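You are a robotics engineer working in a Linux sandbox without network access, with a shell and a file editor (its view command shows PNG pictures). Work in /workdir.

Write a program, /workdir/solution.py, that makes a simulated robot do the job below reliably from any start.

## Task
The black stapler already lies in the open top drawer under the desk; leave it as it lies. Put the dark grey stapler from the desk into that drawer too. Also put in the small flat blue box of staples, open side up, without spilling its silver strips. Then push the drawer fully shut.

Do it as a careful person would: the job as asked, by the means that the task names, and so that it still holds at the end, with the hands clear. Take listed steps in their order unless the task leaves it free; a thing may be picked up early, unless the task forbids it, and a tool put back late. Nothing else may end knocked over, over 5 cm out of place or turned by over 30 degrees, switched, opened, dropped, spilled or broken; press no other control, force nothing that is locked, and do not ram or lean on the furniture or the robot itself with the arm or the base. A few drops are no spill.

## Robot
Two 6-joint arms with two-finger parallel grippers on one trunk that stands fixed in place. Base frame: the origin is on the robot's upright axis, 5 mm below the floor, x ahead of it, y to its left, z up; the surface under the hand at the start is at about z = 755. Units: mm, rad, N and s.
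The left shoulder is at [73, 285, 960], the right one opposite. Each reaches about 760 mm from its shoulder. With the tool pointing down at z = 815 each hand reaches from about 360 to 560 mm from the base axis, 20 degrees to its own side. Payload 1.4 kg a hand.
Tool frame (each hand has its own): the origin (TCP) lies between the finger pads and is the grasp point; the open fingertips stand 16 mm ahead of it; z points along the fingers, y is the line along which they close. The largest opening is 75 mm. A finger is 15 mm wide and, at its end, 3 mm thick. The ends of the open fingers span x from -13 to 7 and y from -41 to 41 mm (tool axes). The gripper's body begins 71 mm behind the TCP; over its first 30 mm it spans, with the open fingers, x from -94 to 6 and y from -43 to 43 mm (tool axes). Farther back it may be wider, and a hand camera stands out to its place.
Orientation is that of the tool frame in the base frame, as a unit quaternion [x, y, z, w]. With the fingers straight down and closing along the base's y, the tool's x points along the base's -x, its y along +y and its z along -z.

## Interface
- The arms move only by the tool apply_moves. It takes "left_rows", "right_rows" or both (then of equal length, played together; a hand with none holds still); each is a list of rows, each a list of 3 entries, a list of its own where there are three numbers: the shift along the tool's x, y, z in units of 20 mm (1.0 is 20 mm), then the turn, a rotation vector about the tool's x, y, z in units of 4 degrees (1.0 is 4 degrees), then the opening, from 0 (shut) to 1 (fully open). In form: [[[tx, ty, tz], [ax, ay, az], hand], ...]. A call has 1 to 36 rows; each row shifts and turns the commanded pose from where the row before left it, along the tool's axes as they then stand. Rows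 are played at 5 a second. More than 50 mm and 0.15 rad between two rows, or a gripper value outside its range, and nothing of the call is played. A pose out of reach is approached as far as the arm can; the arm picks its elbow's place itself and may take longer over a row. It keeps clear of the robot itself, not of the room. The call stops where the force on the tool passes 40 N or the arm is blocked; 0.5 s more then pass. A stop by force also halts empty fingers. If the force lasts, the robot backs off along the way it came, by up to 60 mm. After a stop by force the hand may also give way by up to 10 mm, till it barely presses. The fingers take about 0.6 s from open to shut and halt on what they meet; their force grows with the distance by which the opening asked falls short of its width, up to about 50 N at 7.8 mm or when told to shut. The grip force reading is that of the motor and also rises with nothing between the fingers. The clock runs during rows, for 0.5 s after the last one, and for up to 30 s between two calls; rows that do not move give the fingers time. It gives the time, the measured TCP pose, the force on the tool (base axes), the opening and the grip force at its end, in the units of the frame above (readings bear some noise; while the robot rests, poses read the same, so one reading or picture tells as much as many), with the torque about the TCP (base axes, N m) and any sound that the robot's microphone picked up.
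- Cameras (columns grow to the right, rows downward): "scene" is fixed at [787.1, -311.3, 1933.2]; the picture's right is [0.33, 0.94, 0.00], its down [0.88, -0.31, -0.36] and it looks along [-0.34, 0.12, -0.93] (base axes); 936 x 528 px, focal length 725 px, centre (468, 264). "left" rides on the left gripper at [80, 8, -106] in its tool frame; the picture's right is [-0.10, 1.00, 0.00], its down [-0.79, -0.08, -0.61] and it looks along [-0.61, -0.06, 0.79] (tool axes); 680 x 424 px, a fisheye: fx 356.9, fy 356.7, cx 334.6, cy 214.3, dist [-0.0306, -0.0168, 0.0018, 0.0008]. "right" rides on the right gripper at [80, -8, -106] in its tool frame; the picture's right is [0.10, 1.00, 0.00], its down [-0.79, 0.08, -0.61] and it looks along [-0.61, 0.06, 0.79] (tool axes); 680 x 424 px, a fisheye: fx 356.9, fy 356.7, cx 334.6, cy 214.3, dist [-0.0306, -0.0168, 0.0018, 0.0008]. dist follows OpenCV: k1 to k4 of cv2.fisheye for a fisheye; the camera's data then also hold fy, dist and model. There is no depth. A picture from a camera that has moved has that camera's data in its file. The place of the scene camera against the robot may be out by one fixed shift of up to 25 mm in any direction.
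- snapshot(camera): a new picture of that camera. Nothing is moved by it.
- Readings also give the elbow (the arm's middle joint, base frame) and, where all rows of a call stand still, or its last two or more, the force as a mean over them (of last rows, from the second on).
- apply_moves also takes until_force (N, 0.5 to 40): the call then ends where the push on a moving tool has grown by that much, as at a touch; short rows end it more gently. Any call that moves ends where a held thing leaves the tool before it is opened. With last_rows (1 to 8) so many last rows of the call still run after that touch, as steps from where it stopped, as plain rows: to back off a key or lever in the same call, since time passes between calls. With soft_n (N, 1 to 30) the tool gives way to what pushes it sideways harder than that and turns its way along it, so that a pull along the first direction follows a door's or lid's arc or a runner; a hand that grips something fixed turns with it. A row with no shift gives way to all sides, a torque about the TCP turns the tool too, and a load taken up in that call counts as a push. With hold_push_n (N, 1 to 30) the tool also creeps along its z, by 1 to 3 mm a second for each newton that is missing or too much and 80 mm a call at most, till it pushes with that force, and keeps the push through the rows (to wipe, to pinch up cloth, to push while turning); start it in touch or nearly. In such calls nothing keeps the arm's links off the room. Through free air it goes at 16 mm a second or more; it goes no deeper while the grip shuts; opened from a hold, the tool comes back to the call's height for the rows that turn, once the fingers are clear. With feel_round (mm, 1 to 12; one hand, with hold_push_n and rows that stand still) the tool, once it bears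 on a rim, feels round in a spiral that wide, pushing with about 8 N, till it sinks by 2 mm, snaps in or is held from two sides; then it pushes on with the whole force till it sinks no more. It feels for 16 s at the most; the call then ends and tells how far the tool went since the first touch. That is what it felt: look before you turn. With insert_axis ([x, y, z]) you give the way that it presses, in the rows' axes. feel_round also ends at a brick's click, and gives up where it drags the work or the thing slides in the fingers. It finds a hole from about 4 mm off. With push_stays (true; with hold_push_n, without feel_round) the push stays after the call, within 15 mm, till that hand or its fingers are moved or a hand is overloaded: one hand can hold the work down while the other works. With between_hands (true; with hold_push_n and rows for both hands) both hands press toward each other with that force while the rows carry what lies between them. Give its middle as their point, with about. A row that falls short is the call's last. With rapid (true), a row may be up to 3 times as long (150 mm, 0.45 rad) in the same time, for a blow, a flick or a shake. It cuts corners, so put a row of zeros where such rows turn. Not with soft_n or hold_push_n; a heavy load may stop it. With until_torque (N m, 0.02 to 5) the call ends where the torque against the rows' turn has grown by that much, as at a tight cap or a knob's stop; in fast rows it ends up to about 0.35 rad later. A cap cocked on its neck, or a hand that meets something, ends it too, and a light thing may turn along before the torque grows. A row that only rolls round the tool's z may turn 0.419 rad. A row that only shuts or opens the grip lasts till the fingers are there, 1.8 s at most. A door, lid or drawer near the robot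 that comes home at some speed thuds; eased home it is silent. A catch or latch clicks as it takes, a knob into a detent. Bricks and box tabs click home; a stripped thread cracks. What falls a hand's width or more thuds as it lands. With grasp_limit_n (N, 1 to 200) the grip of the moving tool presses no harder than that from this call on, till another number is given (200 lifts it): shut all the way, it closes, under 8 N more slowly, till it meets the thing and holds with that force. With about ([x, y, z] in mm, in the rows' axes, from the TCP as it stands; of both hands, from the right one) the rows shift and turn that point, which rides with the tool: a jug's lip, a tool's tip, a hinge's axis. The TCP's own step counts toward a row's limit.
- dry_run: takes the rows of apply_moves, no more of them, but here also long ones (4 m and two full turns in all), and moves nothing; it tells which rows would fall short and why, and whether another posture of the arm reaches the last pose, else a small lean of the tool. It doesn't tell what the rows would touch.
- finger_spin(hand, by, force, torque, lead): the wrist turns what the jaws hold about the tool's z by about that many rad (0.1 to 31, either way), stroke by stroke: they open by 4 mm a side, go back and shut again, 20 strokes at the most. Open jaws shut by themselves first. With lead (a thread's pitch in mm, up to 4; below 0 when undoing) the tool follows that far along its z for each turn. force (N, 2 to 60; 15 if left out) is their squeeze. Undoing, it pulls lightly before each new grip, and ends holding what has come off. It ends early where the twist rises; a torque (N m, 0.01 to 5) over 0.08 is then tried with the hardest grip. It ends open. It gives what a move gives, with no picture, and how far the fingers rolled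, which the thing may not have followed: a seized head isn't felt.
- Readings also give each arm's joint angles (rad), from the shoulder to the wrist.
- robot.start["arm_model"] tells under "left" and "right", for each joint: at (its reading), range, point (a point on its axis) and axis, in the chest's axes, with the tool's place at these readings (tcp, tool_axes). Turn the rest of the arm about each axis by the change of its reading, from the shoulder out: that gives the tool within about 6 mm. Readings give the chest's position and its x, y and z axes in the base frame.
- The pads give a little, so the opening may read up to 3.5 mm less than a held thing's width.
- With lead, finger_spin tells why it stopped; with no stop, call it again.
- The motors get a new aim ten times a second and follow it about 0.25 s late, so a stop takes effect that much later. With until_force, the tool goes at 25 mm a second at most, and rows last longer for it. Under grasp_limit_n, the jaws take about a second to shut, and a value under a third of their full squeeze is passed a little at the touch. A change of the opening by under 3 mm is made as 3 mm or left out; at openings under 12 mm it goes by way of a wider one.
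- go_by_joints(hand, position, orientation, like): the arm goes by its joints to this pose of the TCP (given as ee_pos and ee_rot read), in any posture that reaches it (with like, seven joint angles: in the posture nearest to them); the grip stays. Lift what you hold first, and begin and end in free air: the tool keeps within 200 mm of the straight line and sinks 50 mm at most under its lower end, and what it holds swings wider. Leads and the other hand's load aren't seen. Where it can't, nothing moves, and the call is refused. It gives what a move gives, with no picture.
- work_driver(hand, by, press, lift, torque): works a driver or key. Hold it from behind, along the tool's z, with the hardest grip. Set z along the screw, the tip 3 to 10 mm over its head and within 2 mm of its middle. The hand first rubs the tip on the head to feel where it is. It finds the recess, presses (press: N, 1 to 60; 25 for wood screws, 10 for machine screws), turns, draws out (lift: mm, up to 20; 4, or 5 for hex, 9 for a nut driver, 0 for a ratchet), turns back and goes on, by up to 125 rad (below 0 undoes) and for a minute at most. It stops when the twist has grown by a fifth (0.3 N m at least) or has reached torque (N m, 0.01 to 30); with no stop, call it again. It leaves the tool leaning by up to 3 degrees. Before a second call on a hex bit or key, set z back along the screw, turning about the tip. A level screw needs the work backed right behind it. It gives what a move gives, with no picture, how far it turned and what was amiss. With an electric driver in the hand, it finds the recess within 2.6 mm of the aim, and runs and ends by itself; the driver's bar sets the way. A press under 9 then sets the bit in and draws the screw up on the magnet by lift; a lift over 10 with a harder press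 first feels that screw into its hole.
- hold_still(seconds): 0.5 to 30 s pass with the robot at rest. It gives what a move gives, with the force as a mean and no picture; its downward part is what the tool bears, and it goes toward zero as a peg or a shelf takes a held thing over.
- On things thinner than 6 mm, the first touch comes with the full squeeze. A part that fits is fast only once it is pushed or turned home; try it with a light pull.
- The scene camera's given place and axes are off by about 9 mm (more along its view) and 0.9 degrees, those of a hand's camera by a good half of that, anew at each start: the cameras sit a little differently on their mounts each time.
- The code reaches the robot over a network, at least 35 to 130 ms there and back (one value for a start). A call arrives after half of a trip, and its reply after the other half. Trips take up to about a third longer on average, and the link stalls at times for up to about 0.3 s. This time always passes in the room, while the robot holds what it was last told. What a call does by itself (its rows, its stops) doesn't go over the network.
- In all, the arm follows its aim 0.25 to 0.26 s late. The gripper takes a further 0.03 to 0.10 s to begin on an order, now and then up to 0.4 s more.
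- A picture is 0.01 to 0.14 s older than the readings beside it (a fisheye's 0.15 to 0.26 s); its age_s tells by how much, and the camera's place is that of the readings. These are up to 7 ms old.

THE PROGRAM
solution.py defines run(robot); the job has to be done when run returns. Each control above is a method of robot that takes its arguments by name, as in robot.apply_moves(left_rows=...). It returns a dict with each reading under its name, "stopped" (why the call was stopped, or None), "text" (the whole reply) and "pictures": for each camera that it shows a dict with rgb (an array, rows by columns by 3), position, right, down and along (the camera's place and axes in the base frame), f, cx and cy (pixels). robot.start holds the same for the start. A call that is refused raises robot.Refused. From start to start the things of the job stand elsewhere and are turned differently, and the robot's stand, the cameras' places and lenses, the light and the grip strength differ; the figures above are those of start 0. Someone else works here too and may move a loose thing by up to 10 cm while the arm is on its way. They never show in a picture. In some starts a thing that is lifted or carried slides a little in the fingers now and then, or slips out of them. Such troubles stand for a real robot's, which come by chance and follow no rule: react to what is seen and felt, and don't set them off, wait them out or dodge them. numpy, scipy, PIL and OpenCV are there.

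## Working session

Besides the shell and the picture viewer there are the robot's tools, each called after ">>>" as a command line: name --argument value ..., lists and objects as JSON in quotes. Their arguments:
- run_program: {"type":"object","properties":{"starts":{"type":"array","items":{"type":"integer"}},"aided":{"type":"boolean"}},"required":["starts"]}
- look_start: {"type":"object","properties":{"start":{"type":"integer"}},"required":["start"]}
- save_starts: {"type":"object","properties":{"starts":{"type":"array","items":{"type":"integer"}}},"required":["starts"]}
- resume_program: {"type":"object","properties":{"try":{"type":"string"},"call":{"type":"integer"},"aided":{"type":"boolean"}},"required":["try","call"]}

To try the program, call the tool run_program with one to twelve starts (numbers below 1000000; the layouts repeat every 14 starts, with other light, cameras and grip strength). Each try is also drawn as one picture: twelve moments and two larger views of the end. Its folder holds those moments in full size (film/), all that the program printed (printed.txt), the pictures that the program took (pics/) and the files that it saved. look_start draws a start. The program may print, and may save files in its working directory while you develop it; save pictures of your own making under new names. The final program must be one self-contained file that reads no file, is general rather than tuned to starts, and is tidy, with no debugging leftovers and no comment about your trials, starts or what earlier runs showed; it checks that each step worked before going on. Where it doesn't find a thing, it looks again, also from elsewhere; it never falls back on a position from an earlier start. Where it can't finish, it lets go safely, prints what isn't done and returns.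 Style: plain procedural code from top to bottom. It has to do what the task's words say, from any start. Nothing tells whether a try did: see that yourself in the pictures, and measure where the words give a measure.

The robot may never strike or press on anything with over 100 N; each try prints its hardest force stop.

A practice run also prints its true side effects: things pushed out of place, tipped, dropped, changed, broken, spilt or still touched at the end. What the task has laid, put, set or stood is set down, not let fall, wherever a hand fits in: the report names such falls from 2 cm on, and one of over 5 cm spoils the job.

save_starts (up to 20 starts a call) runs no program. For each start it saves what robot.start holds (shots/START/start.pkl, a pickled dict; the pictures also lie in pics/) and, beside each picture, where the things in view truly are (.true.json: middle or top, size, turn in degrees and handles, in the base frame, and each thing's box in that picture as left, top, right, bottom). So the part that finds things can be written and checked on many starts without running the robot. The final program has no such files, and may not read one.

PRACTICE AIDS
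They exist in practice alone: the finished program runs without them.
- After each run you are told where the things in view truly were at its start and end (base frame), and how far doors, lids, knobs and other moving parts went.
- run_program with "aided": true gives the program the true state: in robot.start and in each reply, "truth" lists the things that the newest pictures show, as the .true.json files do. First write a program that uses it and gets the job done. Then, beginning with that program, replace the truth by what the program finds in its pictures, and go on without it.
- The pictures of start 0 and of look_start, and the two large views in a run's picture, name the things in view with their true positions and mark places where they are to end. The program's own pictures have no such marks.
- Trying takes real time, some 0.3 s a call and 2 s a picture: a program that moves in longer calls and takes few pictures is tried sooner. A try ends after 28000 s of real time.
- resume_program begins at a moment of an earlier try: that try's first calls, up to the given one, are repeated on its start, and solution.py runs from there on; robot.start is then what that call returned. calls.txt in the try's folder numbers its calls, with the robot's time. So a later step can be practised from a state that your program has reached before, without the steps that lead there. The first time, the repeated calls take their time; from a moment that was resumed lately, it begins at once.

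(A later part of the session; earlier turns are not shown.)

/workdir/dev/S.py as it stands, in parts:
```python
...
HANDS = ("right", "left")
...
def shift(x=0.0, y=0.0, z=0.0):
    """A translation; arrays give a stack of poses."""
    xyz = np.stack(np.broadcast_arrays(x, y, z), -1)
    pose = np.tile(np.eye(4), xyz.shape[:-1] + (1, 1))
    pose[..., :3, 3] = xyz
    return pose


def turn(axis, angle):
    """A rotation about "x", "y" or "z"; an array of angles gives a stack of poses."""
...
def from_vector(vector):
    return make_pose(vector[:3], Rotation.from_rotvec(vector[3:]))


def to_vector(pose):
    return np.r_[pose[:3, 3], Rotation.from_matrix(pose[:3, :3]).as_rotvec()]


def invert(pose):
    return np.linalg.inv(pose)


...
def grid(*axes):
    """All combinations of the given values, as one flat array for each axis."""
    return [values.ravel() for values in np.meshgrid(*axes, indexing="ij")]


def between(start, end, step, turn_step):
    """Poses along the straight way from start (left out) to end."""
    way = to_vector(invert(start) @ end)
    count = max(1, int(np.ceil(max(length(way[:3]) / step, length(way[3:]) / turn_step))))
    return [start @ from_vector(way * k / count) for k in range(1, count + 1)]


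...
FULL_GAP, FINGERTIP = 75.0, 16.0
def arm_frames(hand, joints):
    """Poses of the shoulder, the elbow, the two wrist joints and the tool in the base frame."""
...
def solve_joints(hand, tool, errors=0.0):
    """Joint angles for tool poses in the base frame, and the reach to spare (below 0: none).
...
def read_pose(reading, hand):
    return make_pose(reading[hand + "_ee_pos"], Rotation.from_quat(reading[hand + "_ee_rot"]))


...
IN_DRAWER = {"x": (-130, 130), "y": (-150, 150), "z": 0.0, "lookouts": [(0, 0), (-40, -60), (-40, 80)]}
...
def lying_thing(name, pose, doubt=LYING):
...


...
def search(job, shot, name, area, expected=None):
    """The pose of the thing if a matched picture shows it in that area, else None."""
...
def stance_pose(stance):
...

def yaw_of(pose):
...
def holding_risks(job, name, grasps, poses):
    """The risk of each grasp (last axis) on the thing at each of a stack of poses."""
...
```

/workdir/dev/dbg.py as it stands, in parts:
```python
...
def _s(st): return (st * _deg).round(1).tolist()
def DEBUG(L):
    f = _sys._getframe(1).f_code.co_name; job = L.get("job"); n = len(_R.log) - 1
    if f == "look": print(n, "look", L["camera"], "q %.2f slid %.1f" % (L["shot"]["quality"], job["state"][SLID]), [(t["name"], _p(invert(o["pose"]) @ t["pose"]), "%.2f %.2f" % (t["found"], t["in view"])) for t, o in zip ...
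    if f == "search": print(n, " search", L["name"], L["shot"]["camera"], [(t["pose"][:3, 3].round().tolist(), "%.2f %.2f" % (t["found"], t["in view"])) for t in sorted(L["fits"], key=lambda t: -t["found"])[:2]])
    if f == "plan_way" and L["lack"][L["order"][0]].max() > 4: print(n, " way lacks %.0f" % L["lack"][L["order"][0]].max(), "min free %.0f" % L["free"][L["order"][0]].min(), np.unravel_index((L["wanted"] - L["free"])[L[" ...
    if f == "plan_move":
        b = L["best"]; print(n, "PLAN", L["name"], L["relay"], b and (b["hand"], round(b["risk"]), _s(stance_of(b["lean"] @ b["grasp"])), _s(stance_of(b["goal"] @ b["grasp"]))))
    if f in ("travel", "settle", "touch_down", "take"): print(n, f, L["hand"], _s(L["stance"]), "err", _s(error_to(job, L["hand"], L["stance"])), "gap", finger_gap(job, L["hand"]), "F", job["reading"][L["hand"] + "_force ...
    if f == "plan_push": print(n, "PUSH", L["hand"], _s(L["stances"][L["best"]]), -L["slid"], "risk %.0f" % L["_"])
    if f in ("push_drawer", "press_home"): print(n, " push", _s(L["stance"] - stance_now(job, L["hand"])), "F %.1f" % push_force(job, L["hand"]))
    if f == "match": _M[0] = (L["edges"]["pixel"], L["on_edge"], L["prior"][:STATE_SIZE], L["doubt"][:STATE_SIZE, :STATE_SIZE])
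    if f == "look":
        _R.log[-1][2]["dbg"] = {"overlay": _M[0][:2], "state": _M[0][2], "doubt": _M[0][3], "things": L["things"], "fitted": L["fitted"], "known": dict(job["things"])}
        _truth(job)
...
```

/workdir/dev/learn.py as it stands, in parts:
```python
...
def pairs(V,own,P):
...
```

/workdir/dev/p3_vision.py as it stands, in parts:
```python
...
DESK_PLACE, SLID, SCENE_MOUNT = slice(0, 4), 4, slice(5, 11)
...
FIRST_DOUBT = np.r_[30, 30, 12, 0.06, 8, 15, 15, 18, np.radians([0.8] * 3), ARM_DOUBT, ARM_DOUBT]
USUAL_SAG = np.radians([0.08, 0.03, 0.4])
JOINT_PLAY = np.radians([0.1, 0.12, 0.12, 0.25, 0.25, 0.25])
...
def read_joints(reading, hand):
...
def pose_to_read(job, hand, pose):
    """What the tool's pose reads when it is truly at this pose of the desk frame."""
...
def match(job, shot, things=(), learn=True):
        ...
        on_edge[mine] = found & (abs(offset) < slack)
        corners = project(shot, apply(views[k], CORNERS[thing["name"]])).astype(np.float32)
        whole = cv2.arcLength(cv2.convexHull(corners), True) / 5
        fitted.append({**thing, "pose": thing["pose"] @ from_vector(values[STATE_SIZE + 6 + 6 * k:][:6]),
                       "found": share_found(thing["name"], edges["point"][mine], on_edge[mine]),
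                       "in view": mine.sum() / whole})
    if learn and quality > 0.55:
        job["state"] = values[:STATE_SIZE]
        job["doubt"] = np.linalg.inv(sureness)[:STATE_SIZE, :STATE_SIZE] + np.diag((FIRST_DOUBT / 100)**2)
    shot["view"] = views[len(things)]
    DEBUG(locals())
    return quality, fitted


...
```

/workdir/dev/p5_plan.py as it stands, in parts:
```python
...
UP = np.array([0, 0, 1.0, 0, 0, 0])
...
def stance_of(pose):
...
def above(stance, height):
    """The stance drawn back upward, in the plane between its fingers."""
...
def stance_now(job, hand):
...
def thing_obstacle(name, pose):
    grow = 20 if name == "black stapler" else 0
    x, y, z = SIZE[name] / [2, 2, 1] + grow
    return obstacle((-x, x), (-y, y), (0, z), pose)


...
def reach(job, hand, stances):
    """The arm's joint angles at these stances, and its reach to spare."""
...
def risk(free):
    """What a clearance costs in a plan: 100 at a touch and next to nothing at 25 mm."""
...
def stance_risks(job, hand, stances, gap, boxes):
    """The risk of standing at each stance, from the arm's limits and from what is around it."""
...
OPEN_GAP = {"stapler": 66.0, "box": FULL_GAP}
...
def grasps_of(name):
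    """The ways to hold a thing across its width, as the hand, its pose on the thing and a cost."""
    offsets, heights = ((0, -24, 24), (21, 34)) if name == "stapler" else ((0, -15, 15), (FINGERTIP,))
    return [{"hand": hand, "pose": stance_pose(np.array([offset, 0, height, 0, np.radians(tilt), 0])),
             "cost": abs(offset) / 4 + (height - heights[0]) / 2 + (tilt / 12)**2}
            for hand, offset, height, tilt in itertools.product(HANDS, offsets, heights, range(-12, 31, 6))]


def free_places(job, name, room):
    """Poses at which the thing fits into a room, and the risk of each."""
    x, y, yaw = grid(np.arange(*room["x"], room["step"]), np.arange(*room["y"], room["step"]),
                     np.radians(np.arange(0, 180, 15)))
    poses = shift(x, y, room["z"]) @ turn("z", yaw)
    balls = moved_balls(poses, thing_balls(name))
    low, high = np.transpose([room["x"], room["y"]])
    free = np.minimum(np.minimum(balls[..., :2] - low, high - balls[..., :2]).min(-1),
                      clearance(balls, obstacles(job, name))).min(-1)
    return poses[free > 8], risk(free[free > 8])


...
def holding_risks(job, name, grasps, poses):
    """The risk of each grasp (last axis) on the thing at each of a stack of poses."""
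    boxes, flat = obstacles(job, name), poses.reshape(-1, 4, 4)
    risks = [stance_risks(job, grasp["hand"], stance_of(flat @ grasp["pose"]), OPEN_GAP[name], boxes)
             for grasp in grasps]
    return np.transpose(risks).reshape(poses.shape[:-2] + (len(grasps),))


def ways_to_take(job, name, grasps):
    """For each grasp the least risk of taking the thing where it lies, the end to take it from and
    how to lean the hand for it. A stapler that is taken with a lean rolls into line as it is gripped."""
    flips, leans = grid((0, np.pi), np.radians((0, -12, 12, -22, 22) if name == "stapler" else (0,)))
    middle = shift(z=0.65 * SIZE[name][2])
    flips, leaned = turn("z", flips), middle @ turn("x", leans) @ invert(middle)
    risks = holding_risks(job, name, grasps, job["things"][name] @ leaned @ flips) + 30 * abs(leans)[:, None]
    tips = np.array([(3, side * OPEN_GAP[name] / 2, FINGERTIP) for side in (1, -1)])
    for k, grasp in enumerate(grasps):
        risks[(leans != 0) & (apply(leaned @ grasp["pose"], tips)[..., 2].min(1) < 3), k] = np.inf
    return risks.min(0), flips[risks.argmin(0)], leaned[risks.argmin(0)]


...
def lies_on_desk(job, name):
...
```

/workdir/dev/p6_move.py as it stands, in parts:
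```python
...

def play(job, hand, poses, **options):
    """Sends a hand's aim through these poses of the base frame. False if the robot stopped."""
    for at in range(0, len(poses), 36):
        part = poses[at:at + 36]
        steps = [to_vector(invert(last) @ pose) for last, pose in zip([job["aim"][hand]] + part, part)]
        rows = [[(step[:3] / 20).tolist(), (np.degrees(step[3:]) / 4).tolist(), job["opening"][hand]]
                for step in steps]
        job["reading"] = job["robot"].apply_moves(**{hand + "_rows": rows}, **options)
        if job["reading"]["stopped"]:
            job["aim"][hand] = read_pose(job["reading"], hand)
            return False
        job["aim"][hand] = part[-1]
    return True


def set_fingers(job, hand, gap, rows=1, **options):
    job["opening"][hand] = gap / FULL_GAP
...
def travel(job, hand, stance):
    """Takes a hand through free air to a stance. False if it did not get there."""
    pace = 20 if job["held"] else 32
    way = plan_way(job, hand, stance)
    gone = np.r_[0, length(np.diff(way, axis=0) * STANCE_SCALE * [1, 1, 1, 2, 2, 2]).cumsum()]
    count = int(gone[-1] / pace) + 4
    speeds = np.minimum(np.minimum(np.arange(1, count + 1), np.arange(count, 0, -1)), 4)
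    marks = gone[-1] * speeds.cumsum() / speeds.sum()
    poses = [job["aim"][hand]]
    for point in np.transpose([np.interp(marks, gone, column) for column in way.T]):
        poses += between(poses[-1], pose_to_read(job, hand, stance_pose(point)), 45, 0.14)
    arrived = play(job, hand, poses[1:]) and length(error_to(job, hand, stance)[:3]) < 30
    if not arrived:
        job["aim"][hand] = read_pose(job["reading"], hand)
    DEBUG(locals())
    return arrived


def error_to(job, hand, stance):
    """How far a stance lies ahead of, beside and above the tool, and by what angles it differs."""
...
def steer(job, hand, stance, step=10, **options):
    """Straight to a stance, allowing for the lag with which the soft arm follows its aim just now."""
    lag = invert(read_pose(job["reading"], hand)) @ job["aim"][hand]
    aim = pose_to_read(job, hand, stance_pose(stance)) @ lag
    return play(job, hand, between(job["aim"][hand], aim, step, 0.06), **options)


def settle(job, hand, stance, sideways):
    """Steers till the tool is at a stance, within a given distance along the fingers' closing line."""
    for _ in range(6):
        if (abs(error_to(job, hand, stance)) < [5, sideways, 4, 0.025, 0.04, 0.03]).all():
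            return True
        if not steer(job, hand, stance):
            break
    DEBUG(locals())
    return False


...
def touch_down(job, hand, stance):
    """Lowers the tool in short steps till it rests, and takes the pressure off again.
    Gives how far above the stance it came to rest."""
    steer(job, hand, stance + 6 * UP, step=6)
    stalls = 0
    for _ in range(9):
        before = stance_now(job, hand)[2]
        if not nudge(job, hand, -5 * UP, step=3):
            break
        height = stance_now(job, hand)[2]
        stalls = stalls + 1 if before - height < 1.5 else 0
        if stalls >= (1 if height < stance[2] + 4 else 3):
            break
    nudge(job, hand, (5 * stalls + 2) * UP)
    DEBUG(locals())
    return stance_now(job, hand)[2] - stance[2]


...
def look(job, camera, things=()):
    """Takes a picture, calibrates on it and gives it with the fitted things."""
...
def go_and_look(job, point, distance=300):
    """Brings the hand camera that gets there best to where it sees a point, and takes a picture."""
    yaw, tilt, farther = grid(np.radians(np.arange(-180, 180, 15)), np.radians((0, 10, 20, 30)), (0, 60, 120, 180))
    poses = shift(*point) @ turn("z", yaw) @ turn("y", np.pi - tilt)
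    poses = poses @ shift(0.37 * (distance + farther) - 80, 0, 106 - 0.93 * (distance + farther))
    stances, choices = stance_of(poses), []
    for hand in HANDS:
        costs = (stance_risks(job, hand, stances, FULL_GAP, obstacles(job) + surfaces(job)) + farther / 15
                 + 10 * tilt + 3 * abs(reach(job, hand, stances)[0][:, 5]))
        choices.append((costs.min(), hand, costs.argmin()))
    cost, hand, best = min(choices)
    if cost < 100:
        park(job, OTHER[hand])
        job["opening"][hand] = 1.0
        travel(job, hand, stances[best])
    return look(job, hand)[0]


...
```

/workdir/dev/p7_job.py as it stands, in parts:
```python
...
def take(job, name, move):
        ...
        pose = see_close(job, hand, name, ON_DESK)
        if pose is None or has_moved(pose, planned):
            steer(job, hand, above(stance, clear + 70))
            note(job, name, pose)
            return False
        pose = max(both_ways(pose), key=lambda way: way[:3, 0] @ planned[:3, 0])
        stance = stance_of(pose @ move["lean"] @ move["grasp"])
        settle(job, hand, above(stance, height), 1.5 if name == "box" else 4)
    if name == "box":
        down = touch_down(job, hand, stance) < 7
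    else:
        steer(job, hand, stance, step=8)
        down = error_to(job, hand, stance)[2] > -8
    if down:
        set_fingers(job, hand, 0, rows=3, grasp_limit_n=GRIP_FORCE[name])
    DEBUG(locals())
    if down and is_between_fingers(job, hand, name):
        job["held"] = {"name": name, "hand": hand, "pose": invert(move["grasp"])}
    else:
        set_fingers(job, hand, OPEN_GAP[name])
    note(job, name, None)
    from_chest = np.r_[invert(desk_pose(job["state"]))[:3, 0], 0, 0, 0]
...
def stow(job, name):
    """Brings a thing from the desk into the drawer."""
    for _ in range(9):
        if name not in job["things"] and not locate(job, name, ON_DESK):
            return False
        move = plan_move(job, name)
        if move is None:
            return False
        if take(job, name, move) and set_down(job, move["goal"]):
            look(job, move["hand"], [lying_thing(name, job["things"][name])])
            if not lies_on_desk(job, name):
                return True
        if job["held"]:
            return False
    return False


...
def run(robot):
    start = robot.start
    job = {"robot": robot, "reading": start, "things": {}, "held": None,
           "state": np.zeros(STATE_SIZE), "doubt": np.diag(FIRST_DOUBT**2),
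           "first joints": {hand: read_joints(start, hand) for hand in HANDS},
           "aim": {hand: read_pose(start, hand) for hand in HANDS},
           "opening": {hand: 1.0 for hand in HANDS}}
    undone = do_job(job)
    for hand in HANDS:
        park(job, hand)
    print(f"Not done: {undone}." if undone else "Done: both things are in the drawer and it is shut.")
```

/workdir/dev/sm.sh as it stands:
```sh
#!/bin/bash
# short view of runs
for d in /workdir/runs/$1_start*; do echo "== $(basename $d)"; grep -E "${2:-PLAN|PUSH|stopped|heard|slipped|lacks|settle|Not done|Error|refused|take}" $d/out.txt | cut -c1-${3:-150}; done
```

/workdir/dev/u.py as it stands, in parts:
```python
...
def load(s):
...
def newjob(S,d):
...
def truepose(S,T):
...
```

```bash
cd /workdir/dev && cat > t.py <<'E'
from u import *
import S,itertools
np.set_printoptions(precision=0)
deg=np.array([1,1,1,57.3,57.3,57.3])
for s in range(14):
    d,T=load(s);job=newjob(S,d);D,st,bx=truepose(S,T);job['state'][:4]=*D[:3,3],S.yaw_of(D)
    job['things']={'stapler':st,'box':bx,'black stapler':S.shift(73,-17)@S.turn('z',-np.pi/2)}
    B=D@st
    out=f"{s} desk {job['state'][:4]*[1,1,1,57.3]} stapler {B[:2,3]} {np.degrees(S.yaw_of(B)):.0f} |"
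    for offs,h,leans in(((0,-24,24),21,(0,)),((-45,45),21,(0,)),((0,-24,24),23,(-8,8)),((0,),34,(0,-12,12,-20,20))):
        c=list(itertools.product(S.HANDS,offs,(0,np.pi),range(-12,37,6),leans))
        g=[{'hand':H,'pose':S.stance_pose(np.array([o,0,h,f,np.radians(t),np.radians(l)]))} for H,o,f,t,l in c]
        r=S.holding_risks(job,'stapler',g,st[None])[0];k=r.argmin()
        out+=f" {r[k]:.0f} {c[k][0][0]} {c[k][1]} t{c[k][3]} l{c[k][4]} |"
    print(out)
E
OMP_NUM_THREADS=1 python3 t.py; python3 - <<'E'
import json
for t in json.load(open('/workdir/shots/0/pics/000_scene.true.json'))['things']:
    if 'stapl' in t['name'] or 'drawer' in t['name']: print({k:v for k,v in t.items() if k!='box'})
E
```

```text
0 desk [ 525. -103.  475.   -5.] stapler [ 236. -370.] 179 | 0 r -24 t-12 l0 | 0 r -45 t-12 l0 | 0 r -24 t-12 l8 | 0 r 0 t-12 l0 |
1 desk [518. -62. 465.  -4.] stapler [ 278. -373.] -177 | 0 r 0 t-12 l0 | 0 r -45 t6 l0 | 0 r 0 t-12 l8 | 0 r 0 t-12 l0 |
2 desk [489. -16. 471.   4.] stapler [ 297. -283.] 129 | 0 r 24 t-6 l0 | 0 r 45 t-6 l0 | 0 r 24 t-12 l8 | 0 r 0 t-12 l12 |
3 desk [534. -81. 478.  -1.] stapler [ 286. -376.] 79 | 0 r -24 t-12 l0 | 0 r -45 t-12 l0 | 0 r -24 t-12 l-8 | 0 r 0 t-6 l-12 |
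4 desk [502.  41. 469.   4.] stapler [ 297. -256.] 82 | 0 r 0 t-6 l0 | 0 r -45 t-12 l0 | 0 r -24 t-6 l8 | 0 r 0 t0 l12 |
5 desk [463.   4. 478.   1.] stapler [ 219. -373.] -98 | 83 r -24 t-12 l0 | 46 r -45 t-12 l0 | 14 r -24 t-12 l8 | 9 r 0 t24 l20 |
6 desk [534.  45. 467.   4.] stapler [ 299. -267.] -81 | 0 r 24 t-12 l0 | 0 r 45 t-12 l0 | 0 r 24 t-12 l-8 | 0 r 0 t-12 l-12 |
7 desk [454. -93. 472.  -6.] stapler [ 242. -441.] 144 | 0 r -24 t-12 l0 | 0 r -45 t-12 l0 | 0 r -24 t-12 l-8 | 0 r 0 t-12 l0 |
8 desk [520. -52. 467.   0.] stapler [ 286. -449.] 137 | 0 r -24 t0 l0 | 0 r -45 t6 l0 | 0 r -24 t0 l-8 | 0 r 0 t0 l-12 |
9 desk [ 528. -105.  462.   -5.] stapler [ 301. -486.] 69 | 0 r -24 t0 l0 | 0 r -45 t0 l0 | 0 r -24 t-12 l8 | 0 r 0 t-6 l0 |
10 desk [518. -81. 475.  -3.] stapler [ 297. -465.] -155 | 0 r -24 t0 l0 | 0 r 45 t-12 l0 | 0 r -24 t12 l8 | 0 r 0 t0 l0 |
11 desk [524. -42. 469.   2.] stapler [ 281. -301.] -130 | 0 r -24 t-12 l0 | 0 r -45 t0 l0 | 0 r -24 t-6 l8 | 0 r 0 t-6 l12 |
12 desk [458. 200. 472.  39.] stapler [ 456. -211.] -51 | 0 r 24 t24 l0 | 0 r 45 t30 l0 | 0 r 0 t6 l8 | 0 r 0 t-6 l20 |
13 desk [455. -47. 473.  -3.] stapler [ 228. -417.] -114 | 1 r -24 t-12 l0 | 0 r -45 t-6 l0 | 0 r -24 t-12 l8 | 1 r 0 t12 l20 |
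{'name': 'grey stapler', 'centre': [236.0, -370.0, 771.0], 'size': [42.0, 138.0, 32.0], 'yaw': 89.0, 'tilt': 0, 'foot_top_z': [755.0, 787.0]}
{'name': 'top desk drawer', 'top': [525.0, -103.0, 475.0], 'size': [280.0, 320.0], 'yaw': 175.0}
{'name': 'staple box', 'centre': [415.0, -361.0, 762.0], 'size': [85.0, 66.0, 14.0], 'yaw': 175.0, 'tilt': 0, 'foot_top_z': [755.0, 769.0]}
{'name': 'top drawer', 'centre': [527.0, -90.0, 502.0], 'handles': [[541.0, 116.0, 562.0]], 'moves': 'slides', 'axis': [0.08, 1.0, 0.0], 'now': 341.0, 'shut_open': [0.0, 350.0]}
{'name': 'grey stapler lever', 'centre': [228.0, -370.0, 799.0], 'handles': [[193.0, -369.0, 813.0]], 'moves': 'turns', 'axis': [-0.02, -1.0, 0.0], 'pivot': [293.0, -371.0, 783.0], 'now': -0.0, 'shut_open': [0.0, 10.0]}
{'name': 'grey stapler magazine', 'centre': [240.0, -370.0, 787.0], 'moves': 'turns', 'axis': [-0.02, -1.0, 0.0], 'pivot': [293.0, -371.0, 783.0], 'now': 0.0, 'shut_open': [0.0, 6.0]}
{'name': 'grey stapler tray', 'centre': [225.0, -370.0, 782.0], 'handles': [[175.0, -369.0, 783.0]], 'moves': 'slides', 'axis': [-1.0, 0.02, 0.0], 'now': 0.2, 'shut_open': [0.0, 82.0]}
{'name': 'staple strip', 'centre': [389.0, -361.0, 762.0], 'size': [13.0, 52.0, 6.0], 'yaw': 178.0, 'tilt': 0, 'foot_top_z': [759.0, 765.0]}
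{'name': 'staple strip', 'centre': [415.0, -362.0, 762.0], 'size': [13.0, 52.0, 6.0], 'yaw': 175.0, 'tilt': 0, 'foot_top_z': [759.0, 765.0]}
{'name': 'staple strip', 'centre': [441.0, -363.0, 762.0], 'size': [13.0, 52.0, 6.0], 'yaw': 172.0, 'tilt': 0, 'foot_top_z': [759.0, 765.0]}
{'name': 'drawer key', 'centre': [388.0, 91.0, 585.0], 'handles': [[391.0, 126.0, 584.0]], 'moves': 'turns', 'axis': [-0.08, -1.0, 0.0], 'pivot': [389.0, 104.0, 584.0], 'now': 0.0, 'shut_open': [0.0, 90.0]}
```

```bash
cd /workdir/dev && python3 - <<'E'
s=open('p5_plan.py').read()
s=s.replace('grow = 20 if','grow = 10 if')
s=s.replace('''    offsets, heights = ((0, -24, 24), (21, 34)) if name == "stapler" else ((0, -15, 15), (FINGERTIP,))
    return [{"hand": hand, "pose": stance_pose(np.array([offset, 0, height, 0, np.radians(tilt), 0])),
             "cost": abs(offset) / 4 + (height - heights[0]) / 2 + (tilt / 12)**2}
            for hand, offset, height, tilt in itertools.product(HANDS, offsets, heights, range(-12, 31, 6))]
''','''    offsets, height = ((0, -24, 24), FINGERTIP + 3) if name == "stapler" else ((0, -15, 15), FINGERTIP)
    return [{"hand": hand, "pose": stance_pose(np.array([offset, 0, height, 0, np.radians(tilt), 0])),
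             "cost": abs(offset) / 4 + (tilt / 12)**2}
            for hand, offset, tilt in itertools.product(HANDS, offsets, range(-12, 31, 6))]
''')
a=s.index('    flips, leans = grid(');b=s.index('    return risks.min(0), flips')
s=s[:a]+'''    flips, leans = grid((0, np.pi), np.radians((0, -8, 8, -15, 15) if name == "stapler" else (0,)))
    flips, leaned = turn("z", flips), shift(z=25 + 28 * abs(leans)) @ turn("x", leans) @ shift(z=-25)
    risks = holding_risks(job, name, grasps, job["things"][name] @ leaned @ flips) + 40 * abs(leans)[:, None]
'''+s[b:]
open('p5_plan.py','w').write(s)
E
python3 build.py; OMP_NUM_THREADS=1 python3 t_plan.py
```

```text
0 stapler right risk 18 grasp [ 24.  -0.  19. 180.  -6.   0.] goal [-82. -69.  19.  -0.  -6.   0.] t 1
0 box right risk 3 grasp [ 0.  0. 16. -0. 12.  0.] goal [-58.  19.  16.  90.  12.   0.] t 0
1 stapler right risk 34 grasp [-24.   0.  19. 180. -12.   0.] goal [-73.  51.  19. -75. -12.   0.] t 1
1 box right risk 9 grasp [ 0.  0. 16. -0.  0.  0.] goal [-80. -69.  16.  -0.   0.   0.] t 0
2 stapler right risk 17 grasp [  0.   0.  19. 180.   6.   0.] goal [-47. -58.  19.  -0.   6.   0.] t 1
2 box right risk 5 grasp [ 0.  0. 16. -0. 18.  0.] goal [-58.  30.  16.  90.  18.   0.] t 0
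3 stapler right risk 17 grasp [ 24.  -0.  19. 180.  18.   0.] goal [-82.  74.  19.  -0.  18.   0.] t 1
3 box right risk 1 grasp [ 0.  0. 16. -0.  6.  0.] goal [-58. -25.  16. -75.   6.   0.] t 0
4 stapler left risk 34 grasp [  0.  -1.  23. 180.  30.   8.] goal [-25.  74.  19.  60.  30.   0.] t 1
4 box right risk 11 grasp [ 0.  0. 16. -0. 12.  0.] goal [-80. -69.  16.  -0.  12.   0.] t 0
5 stapler right risk 37 grasp [  0.  -2.  27. 180.   0.  15.] goal [-58. -69.  19.  -0.   0.   0.] t 5
5 box right risk 4 grasp [ 0.  0. 16. -0. 12.  0.] goal [-58.  19.  16.  90.  12.   0.] t 0
6 stapler left risk 49 grasp [-24.   2.  27.  -0.  24.  15.] goal [-82.  63.  19.  -0.  24.   0.] t 3
6 box right risk 12 grasp [ 0.  0. 16. -0. 18.  0.] goal [-80. -58.  16.  -0.  18.   0.] t 0
7 stapler right risk 13 grasp [ 24.  -0.  19. 180. -12.   0.] goal [-82. -58.  19.  -0. -12.   0.] t 1
7 box right risk 1 grasp [ 0.  0. 16. -0.  6.  0.] goal [-47.  41.  16.  90.   6.   0.] t 0
8 stapler right risk 20 grasp [  0.   0.  19. 180.   6.   0.] goal [-58. -69.  19.  -0.   6.   0.] t 1
8 box right risk 6 grasp [ 0.  0. 16. -0. 18.  0.] goal [-58.  30.  16.  75.  18.   0.] t 0
9 stapler right risk 15 grasp [  0.   0.  19. 180.   6.   0.] goal [-47. -58.  19.  -0.   6.   0.] t 1
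9 box right risk 5 grasp [ 0.  0. 16. -0. 18.  0.] goal [-58.  30.  16.  90.  18.   0.] t 0
10 stapler right risk 12 grasp [  0.   0.  19. 180.   0.   0.] goal [-58. -69.  19.  -0.   0.   0.] t 1
10 box right risk 3 grasp [ 0.  0. 16. -0. 12.  0.] goal [-58.  19.  16.  90.  12.   0.] t 0
11 stapler right risk 26 grasp [  0.   0.  19. 180.   6.   0.] goal [-58. -69.  19.  -0.   6.   0.] t 1
11 box right risk 9 grasp [-15.   0.  16.  -0.  12.   0.] goal [-95.  30.  16.  -0.  12.   0.] t 0
12 stapler right risk 72 grasp [ 0.  0. 19. -0.  0.  0.] goal [-240. -234.  299.   30.    0.    0.] t 3
12 stapler left risk 54 grasp [ 24.   0.  19.  -0. -12.   0.] goal [   7.   90.   19. -165.  -12.    0.] t 4
12 box right risk 34 grasp [ 0.  0. 16. -0. 18.  0.] goal [-240. -234.  296.  -90.   18.    0.] t 2
12 box left risk 5 grasp [ 0.  0. 16. -0. 24.  0.] goal [-47. -47.  16. -75.  24.   0.] t 0
13 stapler right risk 16 grasp [  0.  -1.  23. 180.   0.   8.] goal [-58. -69.  19.  -0.   0.   0.] t 2
13 box right risk 1 grasp [ 0.  0. 16. -0.  6.  0.] goal [-58.  30.  16.  90.   6.   0.] t 0
```

```bash
cd /workdir/dev && cat > t.py <<'E'
from u import *
import S,glob
np.set_printoptions(precision=1)
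deg=np.array([1,1,1,57.3,57.3,57.3])
for f in sorted(glob.glob('../runs/00[6-9]_*/log.pkl')):
    L=pickle.load(open(f,'rb'));aim={h:S.read_pose(L[0][2],h) for h in S.HANDS};show=0
    for i,(n,k,o) in enumerate(L):
        if n!='apply_moves' or 'refused' in o:continue
        for h in S.HANDS:
            if h+'_rows' not in k: continue
            for r in k[h+'_rows']:aim[h]=aim[h]@S.from_vector(np.r_[np.array(r[0])*20,np.radians(np.array(r[1])*4)])
            keys=[x for x in o if 'reach' in x]
            if keys:show=3;print(f[8:19],i,[(x,o[x]) for x in keys])
            if show:show-=1;print('   ',i,h,S.to_vector(S.invert(S.read_pose(o,h))@aim[h])*deg, 'spare %.0f'%S.solve_joints(h,aim[h])[1])
            if o['stopped']:aim[h]=S.read_pose(o,h)
E
OMP_NUM_THREADS=1 python3 t.py | cut -c1-260 | head -40; ./sm.sh 009 "settle|take|touch" 140 | head -70
```

```text
009_start12 46 [('left hand out of reach, approached as far as the arm can', 'row 15 (row 15: joint 4 at its end (1 is at the shoulder); short by 8.0 mm and 0.0 rad)')]
    46 left [ 2.6  0.8 -0.8  0.6 -0.6  0. ] spare -5
    49 left [ 2.7  0.7 -2.5  0.5 -0.8  0. ] spare -1
    51 left [ 2.2  0.8 -6.2  0.2 -0.4 -0.5] spare 4
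009_start12 59 [('left hand out of reach, approached as far as the arm can', 'row 15 (row 15: joint 4 at its end (1 is at the shoulder); short by 6.0 mm and 0.0 rad)')]
    59 left [ 4.2  2.3 -7.9  0.8 -0.   0.4] spare -9
    62 left [  3.9   3.2 -14.9   0.2   0.    0.1] spare 3
    64 left [ 1.6  2.9 -6.8  1.1 -0.2 -0. ] spare 1
009_start6/ 17 [('left hand out of reach, approached as far as the arm can', 'row 13 (row 13: the arm is stretched; short by 9.0 mm and 0.0 rad)')]
    17 left [-3.2  2.6 -3.2  0.1  0.7 -0.1] spare -5
    21 left [-2.6 -0.1 -9.9  0.3  0.5 -0.1] spare 66
    23 left [-4.1 -1.8 -1.5  0.5  0.6  0.5] spare 7
009_start6/ 33 [('left hand out of reach, approached as far as the arm can', 'row 13 (row 13: the arm is stretched; short by 9.0 mm and 0.0 rad)')]
    33 left [-10.8   4.6  -9.2   0.    0.4   0.1] spare -10
    37 left [ -5.   -3.8 -19.7   0.    0.2  -0.1] spare 66
    39 left [-9.4  0.8 -7.6  0.6  0.7  0.5] spare 7
== 009_start0
14 take right [-264.0, -290.4, 314.0, 3.9, -0.0, -0.0] err [2.2, -0.4, 1.6, 0.1, 0.4, 0.2] gap 38.9 F [0.0, -0.3, 2.1]
28 touch_down right [-57.6, -68.9, 34.0, -0.0, 0.0, 0.0] err [-4.5, -2.4, 1.8, -0.3, 0.3, -0.1] gap 38.6 F [7.3, 3.6, -1.6]
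45 touch_down right [-89.6, -265.5, 295.6, 0.0, 11.8, -0.0] err [0.2, 0.5, -0.2, 0.2, 0.2, 0.1] gap 74.6 F [2.3, -0.1, 3.3]
46 take right [-89.6, -265.5, 295.6, 0.0, 11.8, -0.0] err [0.1, 0.2, -0.0, 0.2, -0.0, 0.3] gap 65.0 F [-1.7, -0.6, 3.1]
57 touch_down right [-57.6, 30.1, 16.0, 90.0, 12.0, 0.0] err [-1.0, -0.5, -0.0, -0.1, -0.2, 0.1] gap 64.8 F [3.1, 2.2, -1.1]
== 009_start1
15 take right [-240.3, -330.4, 314.0, 7.4, 0.1, -0.0] err [-0.3, -1.8, 1.8, 0.1, -0.1, -0.6] gap 39.2 F [-2.9, 0.4, 2.5]
27 touch_down right [-81.6, -68.9, 34.0, -0.0, 0.0, 0.0] err [-4.2, -1.3, 0.7, -0.1, -0.7, -0.2] gap 39.2 F [4.9, 1.3, -3.2]
43 touch_down right [-90.5, -265.1, 294.7, 0.1, 17.6, -0.1] err [-0.7, -1.7, -0.5, -0.2, -0.1, 0.1] gap 74.9 F [-0.8, -0.2, 0.8]
44 take right [-90.5, -265.1, 294.7, 0.1, 17.6, -0.1] err [-0.4, -1.9, -0.7, -0.2, 0.1, 0.3] gap 64.4 F [1.1, -0.8, 0.6]
56 touch_down right [-57.6, 19.1, 16.0, 90.0, 18.0, 0.0] err [-3.2, 2.4, -0.1, -0.3, -0.5, 0.5] gap 64.4 F [4.4, 3.9, -1.4]
== 009_start12
15 take right [-264.1, -309.5, 297.2, -90.6, -0.0, 0.5] err [-0.1, 0.7, -0.2, -0.3, 0.2, 0.2] gap 39.6 F [-1.3, -1.2, 0.2]
29 touch_down right [-240.0, -234.0, 301.0, -30.0, 0.0, 0.0] err [-0.6, -0.6, 2.4, -0.1, -0.2, -0.1] gap 39.6 F [-3.0, -1.4, -1.2]
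44 take left [-256.4, -221.1, 300.9, 149.9, -12.0, -0.1] err [1.6, -4.4, -15.0, -0.6, 0.5, -1.7] gap 66.0 F [-1.1, 0.0, 1.5]
57 take left [-258.4, -221.5, 301.6, 149.7, -12.0, 0.1] err [2.4, -5.0, -18.5, -0.1, 0.6, -1.9] gap 66.0 F [-0.4, 0.1, 2.6]
71 take left [-259.1, -221.3, 301.4, 149.6, -11.9, 0.0] err [1.9, -6.7, -19.8, 0.1, 0.7, -1.7] gap 66.0 F [2.3, -3.0, 1.9]
84 take left [-255.9, -221.5, 301.0, 150.0, -12.1, -0.1] err [-0.0, -0.6, 1.3, 0.3, -0.1, 0.4] gap 38.9 F [-3.6, 5.2, 0.6]
98 touch_down left [7.2, 100.9, 21.0, -165.0, -12.0, 0.0] err [1.5, -2.7, -0.8, 0.0, 0.3, 0.0] gap 38.9 F [1.7, 0.2, -3.1]
114 touch_down right [-90.4, -265.2, 295.1, -0.1, 23.8, 0.1] err [-0.2, -0.3, -1.8, -0.1, 0.1, -0.3] gap 74.6 F [2.6, 1.0, 1.6]
115 take right [-90.4, -265.2, 295.1, -0.1, 23.8, 0.1] err [-0.3, 0.1, -1.8, -0.0, 0.1, -0.1] gap 64.7 F [-3.1, -1.7, 0.8]
126 touch_down right [-240.0, -234.0, 296.0, -90.0, 24.0, 0.0] err [-1.1, -1.8, -0.8, 0.1, -0.3, -0.2] gap 64.7 F [-0.2, 0.0, 3.8]
144 touch_down left [-242.4, -232.5, 294.5, -89.6, 23.8, 0.1] err [-0.1, 0.6, 0.8, 0.0, 0.3, 0.1] gap 74.9 F [-1.7, 2.0, 1.6]
145 take left [-242.4, -232.5, 294.5, -89.6, 23.8, 0.1] err [-1.9, 0.5, 1.1, 0.0, -0.2, 0.0] gap 64.7 F [-0.1, 0.7, 3.0]
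160 touch_down left [-57.6, -2.9, 16.0, -75.0, 24.0, 0.0] err [-3.4, -0.5, 2.3, 0.2, -0.0, 0.0] gap 64.7 F [2.1, -0.3, -0.4]
== 009_start13
14 take right [-208.8, -382.3, 314.3, 69.1, 6.1, 11.9] err [-0.0, -0.4, 0.6, 0.2, 0.2, -0.3] gap 39.5 F [-0.8, 1.7, 2.1]
31 touch_down right [-57.6, -46.9, 34.0, -0.0, 6.0, 0.0] err [0.5, 1.7, 1.5, -1.1, 2.4, 1.4] gap 39.0 F [4.7, 1.0, 5.8]
47 touch_down right [-89.7, -265.4, 296.0, -0.1, 11.9, -0.1] err [-1.6, 0.3, -0.8, 0.0, -0.2, -0.1] gap 74.9 F [0.6, 0.3, 0.3]
48 take right [-89.7, -265.4, 296.0, -0.1, 11.9, -0.1] err [-0.4, 0.9, -0.8, 0.4, 0.1, 0.2] gap 64.8 F [1.9, 0.3, -0.2]
60 touch_down right [-57.6, 52.1, 16.0, 75.0, 12.0, 0.0] err [-3.1, 1.1, 1.7, 0.1, -0.2, 0.1] gap 64.8 F [4.7, 3.1, -0.1]
== 009_start2
20 take right [-221.5, -234.1, 300.9, -54.3, 0.0, 0.1] err [2.1, 1.3, 0.8, -0.3, 0.2, 0.1] gap 40.5 F [0.4, 0.0, 1.0]
32 touch_down right [-81.6, -57.9, 21.0, -0.0, 0.0, 0.0] err [-2.8, -2.1, 2.4, -0.1, -0.2, 0.0] gap 40.5 F [6.3, 3.2, -5.6]
47 touch_down right [-88.4, -266.7, 296.2, -0.2, 17.9, -0.1] err [-1.2, -0.6, 0.1, -0.0, 0.0, -0.1] gap 74.5 F [1.5, -0.5, 1.1]
48 take right [-88.4, -266.7, 296.2, -0.2, 17.9, -0.1] err [-0.3, 0.2, 0.5, -0.0, 0.1, 0.2] gap 64.6 F [2.2, -0.5, 0.7]
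60 touch_down right [-57.6, 41.1, 16.0, 90.0, 18.0, 0.0] err [-3.4, 2.9, 2.2, -0.3, -0.3, 0.1] gap 64.6 F [6.6, 4.0, -2.6]
== 009_start4
22 take left [-220.7, -256.8, 312.2, -100.6, 23.7, 11.7] err [-1.5, -0.1, -4.1, -0.4, -0.5, 0.4] gap 40.5 F [1.0, -4.0, 2.0]
== 009_start5
23 take right [-251.1, -349.2, 314.0, -98.8, 18.0, -12.2] err [0.4, -1.0, -0.4, -0.3, 0.0, 0.4] gap 39.5 F [-0.5, -0.7, 1.8]
36 touch_down right [-81.6, 74.1, 34.0, -0.0, 18.0, 0.0] err [-2.4, -3.8, -3.4, 0.1, 0.0, -0.2] gap 39.5 F [4.7, 6.1, -4.4]
52 touch_down right [-92.0, -266.5, 295.1, -0.2, -0.6, -0.1] err [-1.3, 0.7, 0.0, -0.1, -0.1, 0.0] gap 74.9 F [-2.9, -0.5, 0.6]
53 take right [-92.0, -266.5, 295.1, -0.2, -0.6, -0.1] err [-0.6, 0.7, -0.1, 0.1, 0.1, 0.0] gap 65.0 F [-1.1, -0.3, -0.1]
64 touch_down right [-79.6, -57.9, 16.0, -0.0, 0.0, 0.0] err [0.3, -0.6, -0.0, 0.1, -0.2, 0.1] gap 65.0 F [3.7, 2.9, -2.3]
== 009_start6
15 take left [-262.4, -270.2, 313.0, -85.6, 29.6, -0.2] err [-6.2, -0.2, -19.1, 0.1, -2.0, -0.3] gap 66.0 F [-0.3, 0.1, 1.3]
31 take left [-262.2, -269.8, 313.7, -85.5, 29.6, -0.1] err [-6.0, -0.4, -22.7, 0.0, -2.2, -0.2] gap 66.0 F [0.6, -1.2, 1.7]
47 take left [-264.0, -270.0, 310.4, -85.3, 29.6, -0.3] err [1.4, -0.1, 4.0, 0.1, 0.3, 0.2] gap 38.6 F [-0.1, 2.3, 0.9]
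64 touch_down left [-81.6, 63.1, 34.0, -0.0, 30.0, 0.0] err [-2.1, 0.9, 6.4, 0.1, 0.1, -0.4] gap 38.6 F [-1.3, 0.1, 2.9]
81 touch_down right [-105.0, -264.7, 295.7, 0.0, 11.8, 0.2] err [0.1, -0.2, 0.6, -0.1, 0.1, 0.1] gap 74.9 F [1.6, 0.1, 1.7]
82 take right [-105.0, -264.7, 295.7, 0.0, 11.8, 0.2] err [0.5, 0.3, 0.9, 0.1, 0.1, 0.2] gap 64.7 F [-2.1, -0.9, 3.0]
96 touch_down right [-94.6, -57.9, 16.0, -0.0, 12.0, 0.0] err [-3.7, -2.7, -0.7, -0.1, -0.4, -0.2] gap 64.7 F [4.5, 4.6, -0.3]
```

```bash
cd /workdir/dev && cp -r /workdir/dev /tmp/dev_backup1 && python3 - <<'E'
def sub(f,*pairs):
    s=open(f).read()
    for a,b in zip(pairs[::2],pairs[1::2]):
        if isinstance(a,tuple):
            i=s.index(a[0]);j=s.index(a[1],i) if a[1] else len(s);s=s[:i]+b+s[j:]
        else:
            assert s.count(a)==1,(f,a,s.count(a));s=s.replace(a,b)
    open(f,'w').write(s)
open('ed.py','w').write('''def sub(f,*pairs):
    s=open(f).read()
    for a,b in zip(pairs[::2],pairs[1::2]):
        if isinstance(a,tuple):
            i=s.index(a[0]);j=s.index(a[1],i) if a[1] else len(s);s=s[:i]+b+s[j:]
        else:
            assert s.count(a)==1,(f,a,s.count(a));s=s.replace(a,b)
    open(f,'w').write(s)
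''')
sub('p3_vision.py','USUAL_SAG = ','DRIFT = np.r_[FIRST_DOUBT[:SLID] / 100, 1, FIRST_DOUBT[SLID + 1:] / 100]\nUSUAL_SAG = ',
 'np.diag((FIRST_DOUBT / 100)**2)','np.diag(DRIFT**2)')
sub('p5_plan.py',('    offsets, height = ','def free_places'),'''    offsets = (0, -15, 15) if name == "box" else (0, -24, 24)
    return [{"hand": hand, "pose": stance_pose(np.array([offset, 0, FINGERTIP, 0, np.radians(tilt), 0])),
             "cost": abs(offset) / 4 + (tilt / (12 if tilt > 0 else 6))**2}
            for hand, offset, tilt in itertools.product(HANDS, offsets, range(-12, 31, 6))]


''',
('    risks = [stance_risks(job, grasp["hand"], stance_of(flat','    return np.transpose(risks).reshape'),'''    risks = []
    for grasp in grasps:
        hand, stances = grasp["hand"], stance_of(flat @ grasp["pose"])
        risks.append(stance_risks(job, hand, stances, OPEN_GAP[name], boxes)
                     + risk(2 * reach(job, hand, stances + 110 * UP)[1] + 5))
''',
'40 * abs(leans)[:, None]','60 * abs(leans)[:, None]')
sub('p6_move.py','def play(job','''# Friction makes each joint trail its aim by about this much, in the direction that it last moved.
BACKLASH = np.radians([0.15, 0.55, 0.35, 0.2, 0.15, 0.2])


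def play(job''',
'''        if job["reading"]["stopped"]:
            job["aim"][hand] = read_pose(job["reading"], hand)
            return False
        job["aim"][hand] = part[-1]
    return True
''','''        if job["reading"]["stopped"]:
            job["aim"][hand], job["trail"][hand] = read_pose(job["reading"], hand), 0.0
            return False
        for step in np.diff(solve_joints(hand, np.array([job["aim"][hand]] + part))[0], axis=0):
            job["trail"][hand] = np.clip(job["trail"][hand] + step, -BACKLASH, BACKLASH)
        job["aim"][hand] = part[-1]
    return True
''',
'''    if not arrived:
        job["aim"][hand] = read_pose(job["reading"], hand)
''','',
('    lag = invert(read_pose','def settle'),'''    poses = job["aim"][hand], read_pose(job["reading"], hand), pose_to_read(job, hand, stance_pose(stance))
    aim, now, goal = solve_joints(hand, np.array(poses))[0]
    trail = np.clip(job["trail"][hand] + 2 * (goal - now), -BACKLASH, BACKLASH)
    aim = arm_frames(hand, aim + goal - now + trail - job["trail"][hand])[-1]
    moved = play(job, hand, between(job["aim"][hand], aim, step, 0.06), **options)
    DEBUG(locals())
    return moved


''',
'''        if (abs(error_to(job, hand, stance)) < [5, sideways, 4, 0.025, 0.04, 0.03]).all():
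            return True
''','''        stance = above(stance, -np.clip(error_to(job, hand, stance)[2], 0, 3))
        if (abs(error_to(job, hand, stance)) < [5, sideways, 4, 0.025, 0.04, 0.03]).all():
            return True
''',
('    steer(job, hand, stance + 6 * UP, step=6)','    stalls = 0'),'''    for height in (30, 7, 7):
        if stance_now(job, hand)[2] > stance[2] + height + 7:
            steer(job, hand, above(stance, height), step=7)
''')
sub('p7_job.py',('    if name == "box":\n        down','    if down:'),'    down = touch_down(job, hand, stance) < 8\n',
'"opening": {hand: 1.0 for hand in HANDS}}','"trail": dict.fromkeys(HANDS, 0.0), "opening": dict.fromkeys(HANDS, 1.0)}',
'''            look(job, move["hand"], [lying_thing(name, job["things"][name])])
''','''            look(job, move["hand"], [lying_thing(name, job["things"][name])])
            if not lies_on_desk(job, name):
                search(job, go_and_look(job, job["things"][name][:3, 3]), name, IN_DRAWER, job["things"][name])
''')
sub('p6_move.py','+ 10 * tilt + 3 * abs(reach(job, hand, stances)[0][:, 5]))','+ 10 * tilt + 3 * abs(reach(job, hand, stances)[0] - read_joints(job["reading"], hand)).sum(1))')
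sub('dbg.py','    if f == "plan_push"','    if f == "steer": print(n, "  steer", _s(error_to(job, L["hand"], L["stance"])), "was", _s(to_vector(invert(L["poses"][1]) @ L["poses"][2]))[:3])\n    if f == "plan_push"')
E
python3 build.py dev; OMP_NUM_THREADS=1 python3 t_plan.py 1 4 5 6 12
```

```text
1 stapler right risk 39 grasp [-24.   0.  16. 180. -12.   0.] goal [-73.  51.  16. -75. -12.   0.] t 4
1 box right risk 9 grasp [ 0.  0. 16. -0.  0.  0.] goal [-80. -69.  16.  -0.   0.   0.] t 0
4 stapler left risk 44 grasp [  0.  -2.  24. 180.  30.  15.] goal [-25.  74.  16.  60.  30.   0.] t 4
4 box right risk 11 grasp [ 0.  0. 16. -0. 12.  0.] goal [-80. -69.  16.  -0.  12.   0.] t 0
5 stapler right risk 46 grasp [  0.  -2.  24. 180.   0.  15.] goal [-58. -69.  16.  -0.   0.   0.] t 5
5 box right risk 4 grasp [ 0.  0. 16. -0. 12.  0.] goal [-58.  19.  16.  90.  12.   0.] t 0
6 stapler right risk 58 grasp [ 0.  0. 16. -0.  0.  0.] goal [-240. -198.  296.   -0.    0.    0.] t 4
6 stapler left risk 30 grasp [  0.   0.  16. 180.  -6.   0.] goal [ -25.   74.   16. -135.   -6.    0.] t 1
6 box right risk 14 grasp [-15.   0.  16.  -0.  12.   0.] goal [-95. -69.  16.  -0.  12.   0.] t 0
12 stapler right risk 88 grasp [ 0.  0. 16. -0.  0.  0.] goal [-240. -252.  296.  -90.    0.    0.] t 3
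12 stapler left risk 67 grasp [ 0.  0. 16. -0. 30.  0.] goal [ -47.   41.   16. -150.   30.    0.] t 3
12 box right risk 42 grasp [ 0.  0. 16. -0. 24.  0.] goal [-240. -234.  296.  -90.   24.    0.] t 2
12 box left risk 13 grasp [ 0.  0. 16. -0. 24.  0.] goal [-36. -47.  16. -60.  24.   0.] t 0
```

```bash
cd /workdir/dev && python3 - <<'E'
from ed import sub
sub('p6_move.py',('        stance = above(stance, -np.clip','            break\n    DEBUG'),'''        near = above(stance, -np.clip(error_to(job, hand, stance)[2], 0, 3))
        if (abs(error_to(job, hand, near)) < [5, sideways, 4, 0.025, 0.04, 0.03]).all():
            return True
        if not steer(job, hand, near):
''')
E
python3 build.py dev
```

```text
(no output)
```

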